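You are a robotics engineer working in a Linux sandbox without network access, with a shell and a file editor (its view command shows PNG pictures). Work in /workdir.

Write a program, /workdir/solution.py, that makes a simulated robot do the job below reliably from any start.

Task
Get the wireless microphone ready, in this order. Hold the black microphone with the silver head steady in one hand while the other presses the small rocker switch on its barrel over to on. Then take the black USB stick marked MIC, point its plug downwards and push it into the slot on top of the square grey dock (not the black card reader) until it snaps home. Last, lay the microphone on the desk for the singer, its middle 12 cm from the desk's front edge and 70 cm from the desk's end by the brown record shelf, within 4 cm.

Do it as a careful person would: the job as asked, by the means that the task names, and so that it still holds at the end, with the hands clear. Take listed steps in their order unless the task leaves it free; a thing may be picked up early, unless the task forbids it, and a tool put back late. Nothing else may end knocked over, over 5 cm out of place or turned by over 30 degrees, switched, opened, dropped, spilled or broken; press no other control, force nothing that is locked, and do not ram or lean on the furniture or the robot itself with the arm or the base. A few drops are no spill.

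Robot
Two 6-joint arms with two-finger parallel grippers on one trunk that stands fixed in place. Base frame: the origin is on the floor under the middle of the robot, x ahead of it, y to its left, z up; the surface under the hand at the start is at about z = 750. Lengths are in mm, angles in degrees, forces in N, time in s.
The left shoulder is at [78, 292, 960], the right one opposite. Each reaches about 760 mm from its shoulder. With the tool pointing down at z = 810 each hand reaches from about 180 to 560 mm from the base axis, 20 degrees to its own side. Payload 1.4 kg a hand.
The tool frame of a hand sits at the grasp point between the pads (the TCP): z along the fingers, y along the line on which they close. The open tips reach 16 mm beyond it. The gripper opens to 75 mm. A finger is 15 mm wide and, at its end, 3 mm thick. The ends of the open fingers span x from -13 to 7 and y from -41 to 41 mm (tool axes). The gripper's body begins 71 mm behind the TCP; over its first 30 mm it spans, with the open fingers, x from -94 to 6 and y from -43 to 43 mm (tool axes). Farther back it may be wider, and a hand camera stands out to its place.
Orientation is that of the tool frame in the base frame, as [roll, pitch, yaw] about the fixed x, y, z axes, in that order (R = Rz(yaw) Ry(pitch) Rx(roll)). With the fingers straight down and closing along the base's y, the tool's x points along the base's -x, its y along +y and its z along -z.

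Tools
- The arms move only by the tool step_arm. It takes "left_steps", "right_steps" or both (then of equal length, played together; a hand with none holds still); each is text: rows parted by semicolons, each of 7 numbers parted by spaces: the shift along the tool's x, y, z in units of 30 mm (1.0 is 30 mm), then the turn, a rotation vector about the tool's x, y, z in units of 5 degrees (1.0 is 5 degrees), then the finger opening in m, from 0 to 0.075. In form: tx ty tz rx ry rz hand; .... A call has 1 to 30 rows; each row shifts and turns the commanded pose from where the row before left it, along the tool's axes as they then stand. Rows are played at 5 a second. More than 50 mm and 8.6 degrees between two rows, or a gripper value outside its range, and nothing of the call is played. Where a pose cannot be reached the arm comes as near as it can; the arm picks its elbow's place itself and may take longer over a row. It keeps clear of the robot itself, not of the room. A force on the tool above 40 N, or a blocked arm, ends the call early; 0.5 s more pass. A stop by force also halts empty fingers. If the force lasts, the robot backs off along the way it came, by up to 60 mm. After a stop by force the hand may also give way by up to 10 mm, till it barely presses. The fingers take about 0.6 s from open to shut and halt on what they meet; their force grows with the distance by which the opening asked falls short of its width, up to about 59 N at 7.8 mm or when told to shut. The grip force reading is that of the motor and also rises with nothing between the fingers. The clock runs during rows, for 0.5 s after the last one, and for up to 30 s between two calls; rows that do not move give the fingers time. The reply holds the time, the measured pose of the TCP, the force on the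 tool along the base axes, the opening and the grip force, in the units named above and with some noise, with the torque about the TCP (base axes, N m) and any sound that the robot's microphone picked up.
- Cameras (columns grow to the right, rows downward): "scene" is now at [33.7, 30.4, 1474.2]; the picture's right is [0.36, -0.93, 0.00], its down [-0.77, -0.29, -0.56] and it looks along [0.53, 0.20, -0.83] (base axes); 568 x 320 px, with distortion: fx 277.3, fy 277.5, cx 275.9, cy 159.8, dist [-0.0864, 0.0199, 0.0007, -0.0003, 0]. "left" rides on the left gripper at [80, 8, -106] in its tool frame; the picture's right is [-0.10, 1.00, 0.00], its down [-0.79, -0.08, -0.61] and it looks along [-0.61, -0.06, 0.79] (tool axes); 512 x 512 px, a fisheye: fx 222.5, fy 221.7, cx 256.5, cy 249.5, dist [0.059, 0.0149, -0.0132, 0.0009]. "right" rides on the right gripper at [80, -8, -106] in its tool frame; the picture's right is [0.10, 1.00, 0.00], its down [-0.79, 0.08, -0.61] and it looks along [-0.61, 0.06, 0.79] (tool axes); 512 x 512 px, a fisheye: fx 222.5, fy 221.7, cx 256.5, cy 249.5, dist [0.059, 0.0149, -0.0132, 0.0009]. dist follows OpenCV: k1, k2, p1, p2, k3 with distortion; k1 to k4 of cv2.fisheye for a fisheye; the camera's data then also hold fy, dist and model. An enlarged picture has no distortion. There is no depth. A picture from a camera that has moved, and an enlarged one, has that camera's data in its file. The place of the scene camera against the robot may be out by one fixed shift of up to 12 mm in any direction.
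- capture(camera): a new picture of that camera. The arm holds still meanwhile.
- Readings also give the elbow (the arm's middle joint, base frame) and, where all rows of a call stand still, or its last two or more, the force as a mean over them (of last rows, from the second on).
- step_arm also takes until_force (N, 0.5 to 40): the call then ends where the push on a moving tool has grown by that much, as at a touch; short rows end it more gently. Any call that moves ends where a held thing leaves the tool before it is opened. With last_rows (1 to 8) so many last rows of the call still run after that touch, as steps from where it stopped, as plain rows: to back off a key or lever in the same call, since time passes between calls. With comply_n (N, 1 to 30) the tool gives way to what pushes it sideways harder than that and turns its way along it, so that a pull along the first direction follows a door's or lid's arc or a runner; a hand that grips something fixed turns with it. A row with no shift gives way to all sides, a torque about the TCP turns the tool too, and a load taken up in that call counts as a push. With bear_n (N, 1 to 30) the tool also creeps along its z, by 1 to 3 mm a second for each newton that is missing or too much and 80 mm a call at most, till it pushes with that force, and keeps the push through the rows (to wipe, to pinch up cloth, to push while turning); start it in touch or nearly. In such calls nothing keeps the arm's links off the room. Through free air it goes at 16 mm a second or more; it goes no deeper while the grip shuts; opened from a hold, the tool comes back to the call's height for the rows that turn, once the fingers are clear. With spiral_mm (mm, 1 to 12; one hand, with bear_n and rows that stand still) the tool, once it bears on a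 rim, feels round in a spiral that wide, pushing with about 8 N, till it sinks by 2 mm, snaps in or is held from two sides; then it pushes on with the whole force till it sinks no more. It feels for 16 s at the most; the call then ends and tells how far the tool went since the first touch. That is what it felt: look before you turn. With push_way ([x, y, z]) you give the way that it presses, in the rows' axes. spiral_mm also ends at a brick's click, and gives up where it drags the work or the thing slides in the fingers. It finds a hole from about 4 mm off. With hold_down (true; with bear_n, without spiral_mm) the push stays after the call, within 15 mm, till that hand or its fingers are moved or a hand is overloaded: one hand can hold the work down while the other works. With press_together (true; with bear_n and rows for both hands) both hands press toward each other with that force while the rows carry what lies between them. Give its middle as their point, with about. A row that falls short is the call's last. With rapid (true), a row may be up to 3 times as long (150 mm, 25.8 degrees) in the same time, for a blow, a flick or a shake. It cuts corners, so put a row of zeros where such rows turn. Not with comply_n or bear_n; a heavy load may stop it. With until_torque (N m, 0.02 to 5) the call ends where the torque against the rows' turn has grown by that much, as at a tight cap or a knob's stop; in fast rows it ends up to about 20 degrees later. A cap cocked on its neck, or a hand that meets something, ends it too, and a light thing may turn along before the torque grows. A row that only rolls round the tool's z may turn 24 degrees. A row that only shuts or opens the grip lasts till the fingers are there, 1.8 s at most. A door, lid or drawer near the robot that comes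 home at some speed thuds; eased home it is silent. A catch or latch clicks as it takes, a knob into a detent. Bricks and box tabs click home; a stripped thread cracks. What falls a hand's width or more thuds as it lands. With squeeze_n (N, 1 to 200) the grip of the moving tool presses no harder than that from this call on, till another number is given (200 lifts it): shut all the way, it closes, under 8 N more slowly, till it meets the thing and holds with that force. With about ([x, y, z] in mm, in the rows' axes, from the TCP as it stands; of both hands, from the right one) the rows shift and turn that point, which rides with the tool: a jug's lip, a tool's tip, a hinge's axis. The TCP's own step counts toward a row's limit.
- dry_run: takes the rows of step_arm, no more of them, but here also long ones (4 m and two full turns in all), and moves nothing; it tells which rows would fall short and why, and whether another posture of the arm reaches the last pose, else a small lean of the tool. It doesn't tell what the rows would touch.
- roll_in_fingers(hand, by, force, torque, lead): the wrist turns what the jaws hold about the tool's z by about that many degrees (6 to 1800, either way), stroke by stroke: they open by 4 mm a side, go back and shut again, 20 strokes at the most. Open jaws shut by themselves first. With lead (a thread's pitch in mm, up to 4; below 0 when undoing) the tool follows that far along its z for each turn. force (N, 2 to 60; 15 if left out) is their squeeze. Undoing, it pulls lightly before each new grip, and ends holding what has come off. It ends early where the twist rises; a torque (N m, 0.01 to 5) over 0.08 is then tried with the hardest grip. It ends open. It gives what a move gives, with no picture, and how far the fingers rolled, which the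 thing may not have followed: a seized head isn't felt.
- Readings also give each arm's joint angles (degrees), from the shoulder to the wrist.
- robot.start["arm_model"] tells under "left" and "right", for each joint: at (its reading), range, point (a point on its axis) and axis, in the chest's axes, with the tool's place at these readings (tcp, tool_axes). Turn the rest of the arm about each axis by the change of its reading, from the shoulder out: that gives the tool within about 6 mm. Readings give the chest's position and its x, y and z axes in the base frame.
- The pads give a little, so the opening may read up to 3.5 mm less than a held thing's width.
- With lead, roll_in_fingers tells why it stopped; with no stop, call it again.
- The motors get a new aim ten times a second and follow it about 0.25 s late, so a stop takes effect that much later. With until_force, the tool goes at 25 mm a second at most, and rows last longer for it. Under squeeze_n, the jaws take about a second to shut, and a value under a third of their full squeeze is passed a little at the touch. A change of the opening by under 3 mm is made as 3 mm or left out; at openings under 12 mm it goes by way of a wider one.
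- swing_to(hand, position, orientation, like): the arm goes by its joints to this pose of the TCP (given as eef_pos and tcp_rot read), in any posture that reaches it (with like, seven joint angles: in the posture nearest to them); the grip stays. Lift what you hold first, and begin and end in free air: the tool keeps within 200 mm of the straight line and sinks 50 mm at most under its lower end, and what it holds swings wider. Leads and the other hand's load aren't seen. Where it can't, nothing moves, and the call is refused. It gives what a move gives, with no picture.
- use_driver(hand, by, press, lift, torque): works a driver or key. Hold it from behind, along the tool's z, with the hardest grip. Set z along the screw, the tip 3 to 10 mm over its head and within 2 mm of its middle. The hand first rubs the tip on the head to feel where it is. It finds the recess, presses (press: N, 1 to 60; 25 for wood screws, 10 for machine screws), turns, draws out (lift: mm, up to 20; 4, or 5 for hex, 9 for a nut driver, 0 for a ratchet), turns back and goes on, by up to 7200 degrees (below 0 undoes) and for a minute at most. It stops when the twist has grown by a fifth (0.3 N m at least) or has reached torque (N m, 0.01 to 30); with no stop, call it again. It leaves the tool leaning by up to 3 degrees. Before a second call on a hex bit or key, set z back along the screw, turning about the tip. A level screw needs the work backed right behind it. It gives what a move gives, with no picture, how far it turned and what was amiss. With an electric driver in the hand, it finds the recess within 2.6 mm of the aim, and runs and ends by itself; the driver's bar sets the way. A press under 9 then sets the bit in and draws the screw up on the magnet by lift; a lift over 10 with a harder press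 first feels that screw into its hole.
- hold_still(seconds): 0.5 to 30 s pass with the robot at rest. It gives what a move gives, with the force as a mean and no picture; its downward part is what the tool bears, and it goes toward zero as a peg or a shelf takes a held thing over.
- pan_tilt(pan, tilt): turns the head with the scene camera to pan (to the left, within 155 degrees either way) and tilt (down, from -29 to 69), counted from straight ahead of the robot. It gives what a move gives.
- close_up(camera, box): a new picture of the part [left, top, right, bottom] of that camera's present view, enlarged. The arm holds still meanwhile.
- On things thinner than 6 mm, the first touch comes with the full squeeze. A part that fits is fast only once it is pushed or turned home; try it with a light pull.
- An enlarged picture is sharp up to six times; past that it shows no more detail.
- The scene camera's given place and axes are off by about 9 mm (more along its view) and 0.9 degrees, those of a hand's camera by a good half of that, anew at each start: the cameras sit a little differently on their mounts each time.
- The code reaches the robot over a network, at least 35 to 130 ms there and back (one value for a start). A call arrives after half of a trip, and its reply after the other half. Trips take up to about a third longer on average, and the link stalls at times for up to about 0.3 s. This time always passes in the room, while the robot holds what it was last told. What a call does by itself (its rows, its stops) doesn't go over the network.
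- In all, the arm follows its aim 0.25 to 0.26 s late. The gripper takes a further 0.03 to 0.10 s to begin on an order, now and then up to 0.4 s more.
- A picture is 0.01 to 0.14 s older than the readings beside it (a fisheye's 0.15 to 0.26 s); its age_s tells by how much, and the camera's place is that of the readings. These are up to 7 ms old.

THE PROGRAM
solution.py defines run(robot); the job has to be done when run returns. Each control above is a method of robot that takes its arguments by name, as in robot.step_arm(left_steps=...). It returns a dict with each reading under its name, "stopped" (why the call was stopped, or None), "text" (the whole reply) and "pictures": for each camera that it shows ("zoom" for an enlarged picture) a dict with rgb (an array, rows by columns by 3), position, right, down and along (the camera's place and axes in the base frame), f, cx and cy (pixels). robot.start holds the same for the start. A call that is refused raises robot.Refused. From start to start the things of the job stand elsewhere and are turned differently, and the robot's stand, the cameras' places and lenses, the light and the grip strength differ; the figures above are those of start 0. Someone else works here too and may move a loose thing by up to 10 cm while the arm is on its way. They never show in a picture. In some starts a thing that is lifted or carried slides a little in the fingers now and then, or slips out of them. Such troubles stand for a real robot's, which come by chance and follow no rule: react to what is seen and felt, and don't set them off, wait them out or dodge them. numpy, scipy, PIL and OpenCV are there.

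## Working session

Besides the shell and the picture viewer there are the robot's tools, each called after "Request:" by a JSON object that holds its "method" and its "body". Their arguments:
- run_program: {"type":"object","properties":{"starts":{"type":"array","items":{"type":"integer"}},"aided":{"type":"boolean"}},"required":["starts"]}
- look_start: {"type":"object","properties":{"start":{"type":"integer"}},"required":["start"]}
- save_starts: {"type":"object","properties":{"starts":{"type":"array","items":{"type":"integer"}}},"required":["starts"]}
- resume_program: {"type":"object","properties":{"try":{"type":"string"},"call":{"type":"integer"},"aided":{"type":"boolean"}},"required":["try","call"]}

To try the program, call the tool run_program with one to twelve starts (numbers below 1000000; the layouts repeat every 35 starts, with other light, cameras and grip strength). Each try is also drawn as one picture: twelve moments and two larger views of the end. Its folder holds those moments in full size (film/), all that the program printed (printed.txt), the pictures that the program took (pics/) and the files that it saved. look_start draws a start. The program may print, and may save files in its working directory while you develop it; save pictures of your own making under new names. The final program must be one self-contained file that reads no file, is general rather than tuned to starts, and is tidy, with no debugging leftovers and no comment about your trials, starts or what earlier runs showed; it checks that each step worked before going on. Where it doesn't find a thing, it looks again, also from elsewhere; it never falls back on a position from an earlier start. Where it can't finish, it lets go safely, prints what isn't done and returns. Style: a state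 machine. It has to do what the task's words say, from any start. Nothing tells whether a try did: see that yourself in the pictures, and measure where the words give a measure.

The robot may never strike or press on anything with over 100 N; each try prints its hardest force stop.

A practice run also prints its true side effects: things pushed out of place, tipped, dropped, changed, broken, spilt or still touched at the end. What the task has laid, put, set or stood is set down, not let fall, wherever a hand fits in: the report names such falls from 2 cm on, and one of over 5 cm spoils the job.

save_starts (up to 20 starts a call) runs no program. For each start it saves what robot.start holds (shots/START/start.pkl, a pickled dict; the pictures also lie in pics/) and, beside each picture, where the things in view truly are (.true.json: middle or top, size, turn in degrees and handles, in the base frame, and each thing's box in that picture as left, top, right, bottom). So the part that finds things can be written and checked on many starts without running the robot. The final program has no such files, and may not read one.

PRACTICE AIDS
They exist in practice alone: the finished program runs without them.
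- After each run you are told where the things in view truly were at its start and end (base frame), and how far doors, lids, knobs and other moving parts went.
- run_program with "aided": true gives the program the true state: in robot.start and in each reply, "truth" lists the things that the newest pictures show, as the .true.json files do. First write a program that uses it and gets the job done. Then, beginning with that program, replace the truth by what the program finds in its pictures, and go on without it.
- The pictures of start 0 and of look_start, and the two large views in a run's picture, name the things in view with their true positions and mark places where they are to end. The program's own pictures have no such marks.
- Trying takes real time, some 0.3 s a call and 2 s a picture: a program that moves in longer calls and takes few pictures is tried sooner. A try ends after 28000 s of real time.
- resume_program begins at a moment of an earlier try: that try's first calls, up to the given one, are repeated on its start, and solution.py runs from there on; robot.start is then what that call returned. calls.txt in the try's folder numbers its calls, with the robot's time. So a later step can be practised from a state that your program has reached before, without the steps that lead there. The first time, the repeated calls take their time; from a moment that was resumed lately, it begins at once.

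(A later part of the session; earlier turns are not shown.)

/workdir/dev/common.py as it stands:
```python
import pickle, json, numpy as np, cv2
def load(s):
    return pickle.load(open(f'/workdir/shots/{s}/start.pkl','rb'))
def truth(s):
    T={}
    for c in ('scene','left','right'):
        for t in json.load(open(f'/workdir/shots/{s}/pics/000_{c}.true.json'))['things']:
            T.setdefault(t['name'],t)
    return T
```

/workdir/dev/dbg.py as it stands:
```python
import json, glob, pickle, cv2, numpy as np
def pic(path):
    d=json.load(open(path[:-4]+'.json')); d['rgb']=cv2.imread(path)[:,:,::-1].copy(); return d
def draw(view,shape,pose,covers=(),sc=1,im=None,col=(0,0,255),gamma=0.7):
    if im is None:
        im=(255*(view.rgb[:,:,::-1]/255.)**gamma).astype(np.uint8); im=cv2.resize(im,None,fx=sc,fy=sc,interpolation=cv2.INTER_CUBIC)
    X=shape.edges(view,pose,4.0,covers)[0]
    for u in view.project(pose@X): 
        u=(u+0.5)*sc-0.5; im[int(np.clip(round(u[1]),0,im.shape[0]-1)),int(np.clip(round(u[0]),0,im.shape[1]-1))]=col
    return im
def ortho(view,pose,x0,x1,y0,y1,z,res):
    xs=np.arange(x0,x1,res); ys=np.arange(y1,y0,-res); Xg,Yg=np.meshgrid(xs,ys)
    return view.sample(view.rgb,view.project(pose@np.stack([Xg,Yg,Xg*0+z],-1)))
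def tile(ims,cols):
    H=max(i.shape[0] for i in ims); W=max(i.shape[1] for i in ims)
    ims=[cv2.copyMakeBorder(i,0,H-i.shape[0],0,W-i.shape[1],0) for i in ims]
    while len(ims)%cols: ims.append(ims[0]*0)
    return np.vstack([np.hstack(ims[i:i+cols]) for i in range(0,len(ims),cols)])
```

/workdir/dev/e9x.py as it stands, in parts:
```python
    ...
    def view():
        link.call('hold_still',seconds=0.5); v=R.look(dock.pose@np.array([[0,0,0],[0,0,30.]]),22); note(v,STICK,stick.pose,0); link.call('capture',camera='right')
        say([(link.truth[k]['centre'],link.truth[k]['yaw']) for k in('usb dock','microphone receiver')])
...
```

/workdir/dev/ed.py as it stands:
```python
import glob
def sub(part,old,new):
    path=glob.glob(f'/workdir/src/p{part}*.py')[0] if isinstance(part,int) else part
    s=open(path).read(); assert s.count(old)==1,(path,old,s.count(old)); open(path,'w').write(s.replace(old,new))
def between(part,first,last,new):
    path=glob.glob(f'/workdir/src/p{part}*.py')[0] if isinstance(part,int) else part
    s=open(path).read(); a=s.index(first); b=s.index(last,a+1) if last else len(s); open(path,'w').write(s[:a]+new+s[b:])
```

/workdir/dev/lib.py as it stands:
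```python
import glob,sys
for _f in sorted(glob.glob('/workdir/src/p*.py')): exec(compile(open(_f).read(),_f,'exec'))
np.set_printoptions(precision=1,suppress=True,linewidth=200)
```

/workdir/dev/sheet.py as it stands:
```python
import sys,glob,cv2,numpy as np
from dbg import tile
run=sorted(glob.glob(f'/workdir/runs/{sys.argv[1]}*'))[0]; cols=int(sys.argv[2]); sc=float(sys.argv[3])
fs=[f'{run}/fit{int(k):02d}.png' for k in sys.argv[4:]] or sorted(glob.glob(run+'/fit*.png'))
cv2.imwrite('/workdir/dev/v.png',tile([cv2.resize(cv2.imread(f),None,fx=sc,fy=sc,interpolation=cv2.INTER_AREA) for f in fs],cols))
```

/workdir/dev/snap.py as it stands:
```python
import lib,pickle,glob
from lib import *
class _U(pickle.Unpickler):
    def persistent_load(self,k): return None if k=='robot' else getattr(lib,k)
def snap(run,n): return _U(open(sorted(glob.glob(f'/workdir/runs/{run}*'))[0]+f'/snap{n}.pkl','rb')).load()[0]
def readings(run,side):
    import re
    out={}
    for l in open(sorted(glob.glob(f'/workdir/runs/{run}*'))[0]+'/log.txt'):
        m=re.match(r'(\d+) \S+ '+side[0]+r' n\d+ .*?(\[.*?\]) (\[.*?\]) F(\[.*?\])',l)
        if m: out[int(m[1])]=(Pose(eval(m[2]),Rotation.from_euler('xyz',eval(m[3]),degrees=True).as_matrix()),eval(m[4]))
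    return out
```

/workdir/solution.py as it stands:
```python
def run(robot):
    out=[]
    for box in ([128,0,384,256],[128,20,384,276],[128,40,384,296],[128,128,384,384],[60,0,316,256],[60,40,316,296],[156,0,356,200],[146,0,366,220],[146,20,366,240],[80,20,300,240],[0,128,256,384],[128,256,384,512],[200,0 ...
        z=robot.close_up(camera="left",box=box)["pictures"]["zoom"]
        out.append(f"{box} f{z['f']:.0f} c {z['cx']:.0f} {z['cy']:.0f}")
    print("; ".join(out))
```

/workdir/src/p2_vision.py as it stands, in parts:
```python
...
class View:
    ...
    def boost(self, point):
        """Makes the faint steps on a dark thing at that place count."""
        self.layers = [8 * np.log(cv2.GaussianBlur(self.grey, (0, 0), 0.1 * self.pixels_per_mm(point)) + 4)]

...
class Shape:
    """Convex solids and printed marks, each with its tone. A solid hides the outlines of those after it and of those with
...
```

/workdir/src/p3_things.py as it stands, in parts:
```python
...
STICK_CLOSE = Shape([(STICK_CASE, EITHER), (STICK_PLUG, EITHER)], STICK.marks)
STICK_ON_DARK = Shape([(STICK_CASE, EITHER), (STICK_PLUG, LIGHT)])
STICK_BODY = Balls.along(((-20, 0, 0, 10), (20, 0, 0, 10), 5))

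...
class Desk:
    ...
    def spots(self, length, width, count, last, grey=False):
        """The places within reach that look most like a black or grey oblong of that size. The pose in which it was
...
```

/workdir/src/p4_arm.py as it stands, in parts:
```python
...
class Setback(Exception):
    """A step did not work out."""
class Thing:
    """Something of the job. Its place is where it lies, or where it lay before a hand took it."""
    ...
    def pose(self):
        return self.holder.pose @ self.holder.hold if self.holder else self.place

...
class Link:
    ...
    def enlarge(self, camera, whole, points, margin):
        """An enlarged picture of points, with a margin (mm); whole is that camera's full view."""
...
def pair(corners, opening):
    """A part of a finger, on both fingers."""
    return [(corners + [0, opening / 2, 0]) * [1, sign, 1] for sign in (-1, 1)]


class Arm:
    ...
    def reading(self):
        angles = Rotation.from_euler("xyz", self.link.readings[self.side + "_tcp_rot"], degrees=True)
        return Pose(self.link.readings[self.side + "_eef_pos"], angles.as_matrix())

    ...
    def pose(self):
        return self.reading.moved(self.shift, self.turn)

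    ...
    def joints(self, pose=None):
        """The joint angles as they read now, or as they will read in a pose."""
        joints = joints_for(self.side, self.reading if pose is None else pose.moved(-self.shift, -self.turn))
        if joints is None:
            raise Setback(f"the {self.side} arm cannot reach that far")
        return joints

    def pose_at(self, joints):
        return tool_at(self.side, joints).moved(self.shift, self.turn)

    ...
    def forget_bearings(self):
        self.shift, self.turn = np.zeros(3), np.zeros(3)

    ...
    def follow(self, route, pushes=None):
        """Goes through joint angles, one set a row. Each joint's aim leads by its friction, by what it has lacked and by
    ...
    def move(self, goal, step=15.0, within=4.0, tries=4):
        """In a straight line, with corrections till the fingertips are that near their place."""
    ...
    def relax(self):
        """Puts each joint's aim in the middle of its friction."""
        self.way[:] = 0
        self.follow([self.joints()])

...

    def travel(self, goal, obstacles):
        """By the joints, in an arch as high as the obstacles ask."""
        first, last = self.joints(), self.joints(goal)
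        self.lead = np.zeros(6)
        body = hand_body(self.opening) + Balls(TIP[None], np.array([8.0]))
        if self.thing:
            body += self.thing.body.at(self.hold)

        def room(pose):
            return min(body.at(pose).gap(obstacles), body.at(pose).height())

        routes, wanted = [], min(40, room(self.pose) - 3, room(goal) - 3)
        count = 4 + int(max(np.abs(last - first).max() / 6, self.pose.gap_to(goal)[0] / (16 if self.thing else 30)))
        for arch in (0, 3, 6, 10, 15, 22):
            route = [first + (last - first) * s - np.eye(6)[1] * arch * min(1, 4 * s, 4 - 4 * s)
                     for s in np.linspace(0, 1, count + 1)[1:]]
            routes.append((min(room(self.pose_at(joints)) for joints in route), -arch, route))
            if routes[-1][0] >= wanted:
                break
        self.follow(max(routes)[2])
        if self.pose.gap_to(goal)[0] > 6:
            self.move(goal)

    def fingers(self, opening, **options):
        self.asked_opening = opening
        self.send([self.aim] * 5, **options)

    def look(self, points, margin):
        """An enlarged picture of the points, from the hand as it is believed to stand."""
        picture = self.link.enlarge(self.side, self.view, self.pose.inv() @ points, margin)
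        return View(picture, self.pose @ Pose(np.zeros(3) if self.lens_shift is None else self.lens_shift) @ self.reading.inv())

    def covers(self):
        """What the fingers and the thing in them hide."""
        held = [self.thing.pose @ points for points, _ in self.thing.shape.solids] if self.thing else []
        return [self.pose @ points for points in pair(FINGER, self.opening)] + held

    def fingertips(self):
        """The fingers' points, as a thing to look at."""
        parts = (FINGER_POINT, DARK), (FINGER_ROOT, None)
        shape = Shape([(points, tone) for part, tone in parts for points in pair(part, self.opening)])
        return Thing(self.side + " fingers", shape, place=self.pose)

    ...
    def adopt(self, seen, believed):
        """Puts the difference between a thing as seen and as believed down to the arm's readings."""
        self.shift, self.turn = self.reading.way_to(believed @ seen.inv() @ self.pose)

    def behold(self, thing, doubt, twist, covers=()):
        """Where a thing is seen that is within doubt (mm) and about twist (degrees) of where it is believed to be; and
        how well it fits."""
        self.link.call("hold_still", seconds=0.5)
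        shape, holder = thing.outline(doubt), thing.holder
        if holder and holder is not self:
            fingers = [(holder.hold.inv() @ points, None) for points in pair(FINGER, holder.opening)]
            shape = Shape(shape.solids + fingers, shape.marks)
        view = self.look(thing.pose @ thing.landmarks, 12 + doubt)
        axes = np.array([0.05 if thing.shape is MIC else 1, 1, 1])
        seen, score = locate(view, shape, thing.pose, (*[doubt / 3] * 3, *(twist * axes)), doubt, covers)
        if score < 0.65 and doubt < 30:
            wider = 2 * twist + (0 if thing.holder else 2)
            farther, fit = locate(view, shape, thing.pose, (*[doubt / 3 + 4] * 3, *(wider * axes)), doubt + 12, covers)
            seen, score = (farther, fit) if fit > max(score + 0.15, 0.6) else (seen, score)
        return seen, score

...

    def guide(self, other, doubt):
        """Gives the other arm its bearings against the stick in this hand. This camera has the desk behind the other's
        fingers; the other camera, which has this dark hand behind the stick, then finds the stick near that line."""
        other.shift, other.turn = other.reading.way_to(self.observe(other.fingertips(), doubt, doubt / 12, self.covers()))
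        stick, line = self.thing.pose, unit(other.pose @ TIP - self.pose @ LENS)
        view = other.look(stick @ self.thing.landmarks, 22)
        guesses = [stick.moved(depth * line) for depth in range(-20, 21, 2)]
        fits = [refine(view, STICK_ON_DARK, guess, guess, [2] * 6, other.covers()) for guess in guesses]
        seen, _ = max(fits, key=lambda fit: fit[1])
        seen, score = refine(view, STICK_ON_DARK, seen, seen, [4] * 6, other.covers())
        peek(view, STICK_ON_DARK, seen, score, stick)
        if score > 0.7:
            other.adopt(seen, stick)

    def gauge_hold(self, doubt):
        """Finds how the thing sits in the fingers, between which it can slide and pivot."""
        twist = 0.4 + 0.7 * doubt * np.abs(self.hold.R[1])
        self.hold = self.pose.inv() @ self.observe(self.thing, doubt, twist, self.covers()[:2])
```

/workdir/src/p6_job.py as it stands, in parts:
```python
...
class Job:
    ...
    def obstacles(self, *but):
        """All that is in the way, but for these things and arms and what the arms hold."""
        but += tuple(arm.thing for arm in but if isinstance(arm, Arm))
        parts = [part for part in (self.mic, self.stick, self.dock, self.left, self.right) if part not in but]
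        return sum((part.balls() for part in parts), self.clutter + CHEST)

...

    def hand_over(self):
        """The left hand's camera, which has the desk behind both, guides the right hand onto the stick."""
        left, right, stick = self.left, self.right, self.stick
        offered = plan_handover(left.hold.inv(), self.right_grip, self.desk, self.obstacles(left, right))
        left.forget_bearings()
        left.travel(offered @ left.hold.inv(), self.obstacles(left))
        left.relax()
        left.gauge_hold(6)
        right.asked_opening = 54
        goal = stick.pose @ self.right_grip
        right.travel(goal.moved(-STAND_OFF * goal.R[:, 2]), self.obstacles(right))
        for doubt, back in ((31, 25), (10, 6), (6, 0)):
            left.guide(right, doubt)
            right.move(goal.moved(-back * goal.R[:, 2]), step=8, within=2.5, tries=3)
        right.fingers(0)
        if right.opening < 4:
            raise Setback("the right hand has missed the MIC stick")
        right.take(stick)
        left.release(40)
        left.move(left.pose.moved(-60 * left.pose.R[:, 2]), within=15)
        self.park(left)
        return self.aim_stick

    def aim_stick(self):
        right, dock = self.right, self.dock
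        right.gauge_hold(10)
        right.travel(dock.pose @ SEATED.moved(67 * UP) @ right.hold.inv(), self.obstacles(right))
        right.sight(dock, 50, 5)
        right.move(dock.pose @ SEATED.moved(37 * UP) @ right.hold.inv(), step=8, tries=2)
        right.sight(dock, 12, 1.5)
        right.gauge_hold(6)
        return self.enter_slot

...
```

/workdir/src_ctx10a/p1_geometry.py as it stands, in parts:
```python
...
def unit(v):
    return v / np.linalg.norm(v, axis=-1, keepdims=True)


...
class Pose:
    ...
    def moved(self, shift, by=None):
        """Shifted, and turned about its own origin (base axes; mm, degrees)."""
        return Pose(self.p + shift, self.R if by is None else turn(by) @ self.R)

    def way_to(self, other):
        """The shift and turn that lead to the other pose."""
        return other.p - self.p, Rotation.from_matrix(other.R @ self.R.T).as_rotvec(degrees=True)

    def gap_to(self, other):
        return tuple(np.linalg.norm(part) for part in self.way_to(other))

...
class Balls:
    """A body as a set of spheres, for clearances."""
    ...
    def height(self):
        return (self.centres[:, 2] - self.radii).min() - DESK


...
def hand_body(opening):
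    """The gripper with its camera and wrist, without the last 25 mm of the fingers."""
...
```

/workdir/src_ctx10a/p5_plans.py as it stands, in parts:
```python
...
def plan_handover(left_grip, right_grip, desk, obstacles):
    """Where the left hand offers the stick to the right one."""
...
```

```bash
cd /workdir/dev && cat > /tmp/ed1.py <<'E'
from ed import *
between(4,'    def travel(self','    def fingers(self','''    def travel(self, goal, obstacles):
        """By the joints, in an arch as high as the obstacles ask. An empty hand wants the more room the farther it is
        from the ends of its way; a held thing stays low."""
        first, last = self.joints(), self.joints(goal)
        self.lead = np.zeros(6)
        body = hand_body(self.opening) + Balls(TIP[None], np.array([8.0]))
        if self.thing:
            body += self.thing.body.at(self.hold)

        def room(pose):
            return min(body.at(pose).gap(obstacles), body.at(pose).height())

        def spare(pose):
            wanted = [tight - 3 + (0 if self.thing else np.linalg.norm(pose.p - end) / 6) for end, tight in ends]
            return room(pose) - min(40, *wanted)

        routes, ends = [], [(pose.p, room(pose)) for pose in (self.pose, goal)]
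        count = 4 + int(max(np.abs(last - first).max() / 6, self.pose.gap_to(goal)[0] / (16 if self.thing else 30)))
        for arch in (0, 3, 6, 10, 15, 22):
            route = [first + (last - first) * s - np.eye(6)[1] * arch * min(1, 4 * s, 4 - 4 * s)
                     for s in np.linspace(0, 1, count + 1)[1:]]
            routes.append((min(spare(self.pose_at(joints)) for joints in route), -arch, route))
            if routes[-1][0] >= 0:
                break
        lacking, _, route = max(routes)
        say("travel", self.side, _, round(lacking), [round(tight) for _, tight in ends])
        if lacking < -45:
            raise Setback(f"the {self.side} hand has no free way")
        self.follow(route)
        if self.pose.gap_to(goal)[0] > 6:
            self.move(goal)

''')
between(4,'    def guide(self','    def gauge_hold(self','''    def guide(self, other, doubt):
        """Gives the other arm its bearings against the stick in this hand: each camera looks at the other hand's part.
        A look tells places across its line of sight best, and turns about it. False if neither look has found anything."""
        fingers, fingers_fit = self.behold(other.fingertips(), doubt, 2 + doubt / 10, self.covers())
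        if fingers_fit > 0.62:
            other.shift, other.turn = other.reading.way_to(fingers)
        aside = (self.pose.inv() @ (other.pose @ LENS))[1]
        hiding = [(self.hold.inv() @ finger, None) for finger in pair(FINGER, self.opening) if np.sign(finger[0, 1]) * aside > 40]
        stick = Thing("stick", Shape(STICK_CLOSE.solids + hiding), place=self.thing.pose)
        seen, stick_fit = other.behold(stick, min(doubt, 25), 2 + doubt / 15, other.covers(), faint=True)
        if stick_fit > 0.85:
            own, others = (np.outer(line, line) for line in unit(seen.p - [self.pose @ LENS, other.pose @ LENS]))
            trust = 1.0 if fingers_fit > 0.62 else 0.0
            shift, by = stick.pose.way_to(seen)
            shift = np.linalg.solve(trust * (np.eye(3) - 0.9 * own) + np.eye(3) - 0.9 * others, shift - 0.9 * others @ shift)
            by = np.linalg.solve(trust * own + others + 0.3 * np.eye(3), others @ by + 0.15 * by)
            other.adopt(stick.pose.moved(shift, by), stick.pose)
        say("guide", other.shift, other.turn)
        return fingers_fit > 0.62 or stick_fit > 0.85

''')
sub(4,'''    def behold(self, thing, doubt, twist, covers=()):''','''    def behold(self, thing, doubt, twist, covers=(), faint=False):''')
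sub(4,'''12 + doubt)
        axes''','''12 + doubt)
        if faint:
            view.boost(thing.pose.p)
        axes''')
sub(3,'''STICK_ON_DARK = Shape([(STICK_CASE, EITHER), (STICK_PLUG, LIGHT)])
''','')
between(6,'    def hand_over(self','        right.fingers(0)','''    def hand_over(self):
        """The left hand offers the stick, and the right one closes in on its tail."""
        left, right, stick = self.left, self.right, self.stick
        left.forget_bearings()
        left.gauge_hold(8)
        for _ in range(3):
            planned = left.hold
            offered = plan_handover(planned.inv(), self.right_grip, self.desk, self.obstacles(left, right))
            left.travel(offered @ planned.inv(), self.obstacles(left))
            left.relax()
            left.gauge_hold(6)
            if planned.gap_to(left.hold)[1] < 8:
                break
        else:
            raise Setback("the MIC stick keeps turning in the left hand")
        right.asked_opening = 54
        goal = stick.pose @ self.right_grip
        right.travel(goal.moved(-STAND_OFF * goal.R[:, 2]), self.obstacles(right))
        for doubt, back in ((31, 25), (14, 6), (9, 0)):
            if not left.guide(right, doubt) and doubt > 30:
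                raise Setback("the hands do not see each other")
            right.move(goal.moved(-back * goal.R[:, 2]), step=8, within=2.5, tries=3)
''')
E
PYTHONPATH=. python3 /tmp/ed1.py; cd ..
cat dev/entries.py | head -30; sed -n '/snap 12 /,/snap 24 /p' runs/064_start21/log.txt | grep -E "^(==|# seen|# corn|# plug|   T d)" | cut -c1-60 | sed 's/# plug \(\[[^]]*\]\).*/p\1/; s/# seen /s/; s/== snap [0-9]* \([a-z_]*\).*/\n\1/' | tr -s ' ' | tr '\n' ' ' | sed 's/enter_slot/\n&/g'
```

```text
import sys,glob,re,numpy as np
np.set_printoptions(precision=1,suppress=True,linewidth=250)
num=lambda s:np.array([float(x) for x in re.findall(r'-?\d+\.?\d*',s)])
for R in sorted(sum((glob.glob(f'/workdir/runs/{a}*') for a in sys.argv[1:]),[])):
    cur=None;n=0;down=False
    for l in open(R+'/log.txt'):
        if l.startswith('# corners'):
            cs=[num(c) for c in re.findall(r'\[.*?\]',l)]; c=cs[n//2%len(cs)]; n+=1; way=np.sign(c); way[2]=1; down=False
            print(f'\n{R[-11:].lstrip("/s")} {c[:2]}',end='')
        elif l.startswith('# plug'): down=True
        elif l.startswith('# seen') and n: print(' '+('' if down else '^')+','.join(f'{x:.1f}' for x in num(l)*way),end='')
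        elif l.startswith('# upright'): print('  => '+('IN' if num(l)[2]<-6 else 'no '+str(num(l)*way)),end='')
        elif 'heard: snap' in l: print(' SNAP',end='')
print()
 
enter_slot # corners [ 1. -1. 0.] [1. 1. 0.] s[-1.5 2.7 8.4] s[-2.3 2.6 6.3] p[-4.7 1.1 4.1] s[-5.2 2. 5.4] p[-5.4 0.8 5.2] s[-5.6 1.8 5. ] p[-5.4 1. 5.5] s[-5.2 1.3 4.9] p[-5.1 0.5 4.8] s[-5.2 0.4 4.8] p[-5. 0. 4.6] s[-5. 0.2 4.7] p[-4.9 -0. 4.7] s[-4.9 0.1 4.7] p[-4.6 0.2 4.7] s[-4.6 0.4 4.9]  withdraw_plug  
enter_slot # corners [ 1. -1. 0.] [1. 1. 0.] s[-2.3 0.8 7.2] s[-5.6 2.8 7. ] p[-5.4 2.1 4.8] s[-5.4 3.3 5.6] p[-5.7 2.1 5.9] s[-5.4 3.4 5.6] p[-5.6 3. 6.1] s[-5.6 3.3 5.5] p[-5.4 2.9 5.4] s[-5.5 2.9 5.3] p[-5.4 2.8 5.2] s[-5.3 3. 5.4] p[-5.1 2.4 5.6] s[-5.1 2.5 5.5] p[-4.9 2.5 5.5] s[-5.1 2.3 5.4]  withdraw_plug  
enter_slot # corners [ 1. -1. 0.] [1. 1. 0.] s[-4.2 -2.6 6. ] p[-3.3 -3.5 3.8] s[-3.7 -2.9 4.6] p[-3.6 -2.1 4.9] s[-3.8 -2.6 4.9] p[-3.8 -2.3 4.8] s[-3.6 -2.5 4.7] p[-4. -2.1 4.8] s[-3.8 -2.6 4.5] p[-3.9 -2.3 5. ] s[-3.9 -2.4 4.6] p[-4. -2.2 4.5] s[-4. -2.4 5. ] p[-3.9 -2.3 5.1] s[-3.9 -2.5 4.8]  withdraw_plug  
enter_slot # corners [ 1. -1. 0.] [1. 1. 0.] s[-3.4 0.3 10.4] s[-1.6 -2.7 5. ] p[-4.8 -2.4 3.7] s[-4.7 -2.3 4.1] p[-4.5 -0.4 4.4] s[-4.7 -2.1 4.5] p[-4.9 -1.2 4.7] s[-4.8 -2.1 4.5] p[-5. -1.9 5.2] s[-5. -2.1 4.7] p[-4.6 -1.9 4.8] s[-4.5 -2. 4.8] p[-4.2 -1.9 4.7] s[-4.3 -1.8 4.5] p[-4.2 -1.4 4.2] s[-4.3 -1.4 4.1]  withdraw_plug  
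enter_slot # corners [ 1. -1. 0.] [1. 1. 0.] s[-1.5 4.2 11.1] s[-3. 2.6 6.8] p[-3.9 2.1 4. ] s[-3.5 2.1 4.8] p[-3.7 1.8 4.8] s[-3.7 2. 4.7] p[-3.7 2. 4.7] s[-4. 1.8 4.7] p[-4. 1.7 4.6] s[-3.9 1.7 4.6] p[-3.8 1.3 4.7] s[-3.8 1.5 4.9] p[-4. 1.3 5.4] s[-3.8 1.4 4.8] p[-3.6 1.2 4.7] s[-3.7 1.3 4.7]  withdraw_plug  
enter_slot # corners [ 1. -1. 0.] [1. 1. 0.] s[-5.2 -1.1 11. ] s[-4.8 2.8 7.4] p[-4.8 2.6 4.7] s[-5. 4. 5.3] p[-4.8 2.7 5.2] s[-4.7 3.9 5.1] p[-5.1 3.3 5. ] s[-5. 3.5 5.2] p[-5.1 3.3 5.7] s[-4.9 3.4 5.1] p[-4.8 3.1 5.1] s[-4.9 3.3 5.1] p[-4.9 3.1 5.1] s[-4.7 3.1 5.2] p[-4.3 2.8 5.2] s[-4.4 3.1 5.1]  withdraw_plug  recover 
```

```bash
cd /workdir/dev && grep -E "fit (36|39|40|41|104|107|108|109) " ../runs/064_start21/log.txt; python3 sheet.py 064_start21 3 0.9 36 40 43 104 108 111
```

```text
   fit 36 stick 0.73 [ 4.   2.4 -2.7] [-0.6 -0.4 -1.2]
   fit 39 stick 0.83 [ 0.4 -0.2 -1.2] [ 1.3 -2.4 -0.2]
   fit 40 stick 0.84 [-0.2 -0.1  0.4] [-0.1  0.1 -0.2]
   fit 41 dock 0.87 [ 1.2  0.2 -0. ] [ 0.8 -1.  -0.1]
   fit 104 stick 1.00 [-1.5  0.2 -4.5] [-0.   1.2 -0. ]
   fit 107 stick 0.86 [0.2 0.1 0.1] [-0.1  0.2 -0. ]
   fit 108 stick 0.82 [ 0.1 -0.1  0.2] [ 0.1  0.1 -0.1]
   fit 109 dock 0.81 [ 1.  -2.6  1.1] [0.7 0.  0.2]
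```

View /workdir/dev/v.png

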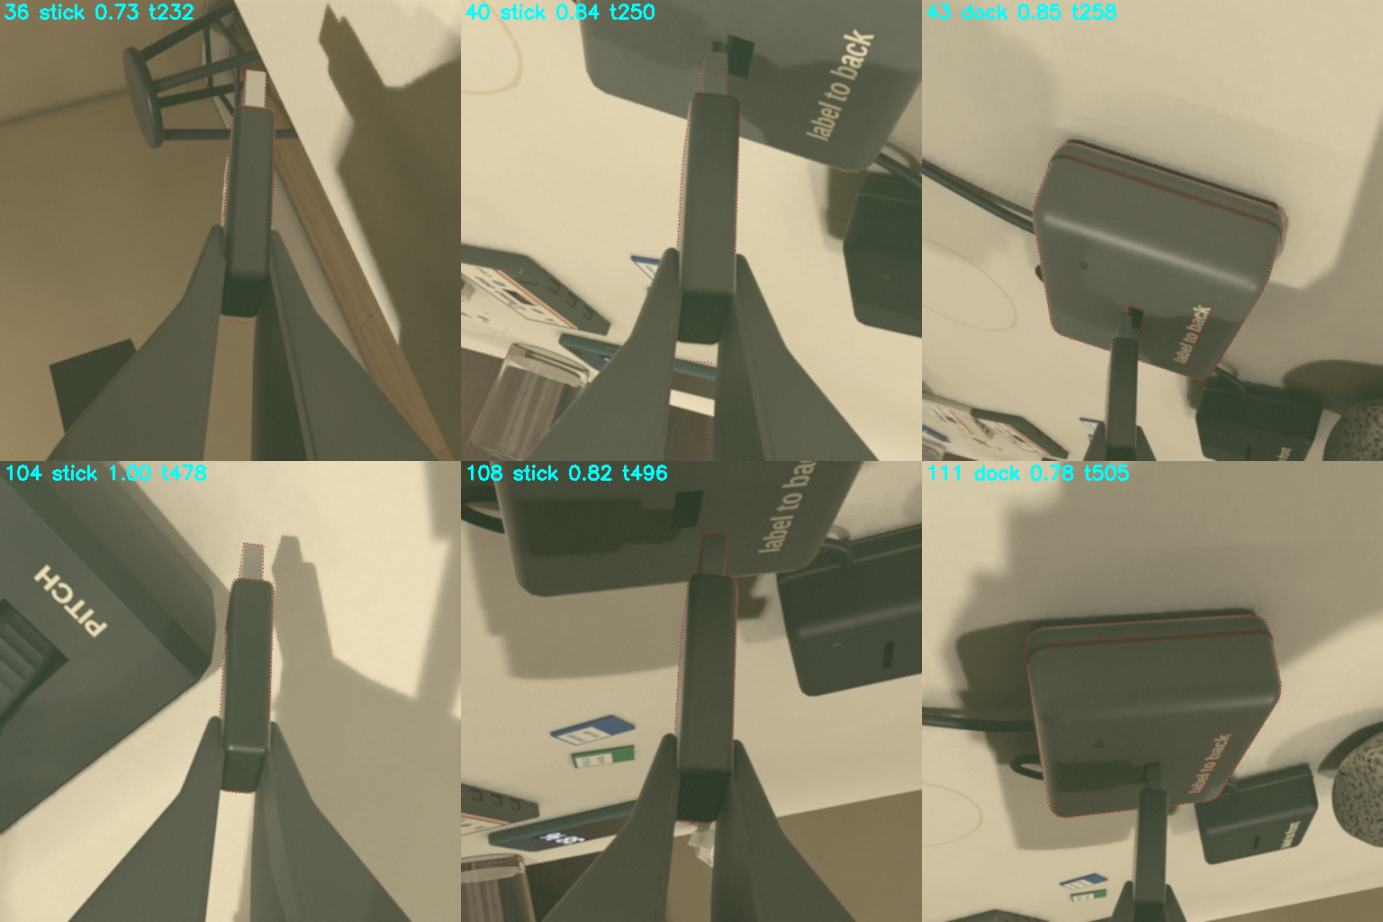

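```bash
cd /workdir/dev && export OMP_NUM_THREADS=1 OPENBLAS_NUM_THREADS=1; python3 - <<'E'
from common import *
print([(s,truth(s)['usb dock'].get('tilt'),int(truth(s)['usb dock']['centre'][2])) for s in range(35) if 'usb dock' in truth(s) and truth(s)['usb dock']['centre'][2]>764.6],[s for s in range(35) if 'usb dock' not in truth(s)])
print([ (t['name'],t['centre'],t['size'],t.get('yaw')) for t in truth(11).values() if 'reader' in t['name'] or 'dock' in t['name']])
from snap import *
j=snap('062_start11',8); print(j.dock.pose.p,np.round(j.dock.pose.R,2).tolist())
E
```

```text
[(0, 4, 766), (2, 3, 766), (4, 5, 767), (5, 4, 766), (8, 6, 767), (9, 4, 767), (11, 21, 780), (13, 4, 766), (15, 4, 766), (17, 3, 767), (19, 2, 766), (20, 3, 766), (22, 4, 766), (23, 3, 767), (29, 3, 766), (30, 1, 765), (32, 5, 767), (33, 3, 766)] []
[('usb dock', [522.0, -14.0, 780.0], [70.0, 70.0, 28.0], -130.0)]
[543.3 -16.9 794.9] [[-0.59, 0.68, -0.44], [-0.77, -0.64, 0.05], [-0.25, 0.36, 0.9]]
```

```bash
cd /workdir && ls && wc -l src/* && cat dev/build.sh
```

```text
__pycache__
dev
pics
runs
shots
solution.py
src
src_ctx10a
src_ctx9a
start0
  166 src/p1_geometry.py
  234 src/p2_vision.py
  213 src/p3_things.py
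  341 src/p4_arm.py
  220 src/p5_plans.py
  439 src/p6_job.py
 1613 total
#!/bin/bash
# build.sh [experiment.py] -> solution.py with debug hooks;  build.sh final -> tidy program; build.sh resume RUN N [experiment.py]
cd /workdir
if [ "$1" = final ]; then cat src/p*.py | grep -vE '^\s*(say|tr|peek)\(' > solution.py
elif [ "$1" = resume ]; then R=$(ls -d /workdir/runs/$2*|head -1); (cat src/p*.py ${4:+dev/$4}; echo "RESUME='$R/snap$3.pkl'"; cat dev/debug.py) > solution.py; basename $R; grep "== snap $3 " $R/log.txt
else cat src/p*.py ${1:+dev/$1} dev/debug.py > solution.py; fi
python3 -m py_compile solution.py
```

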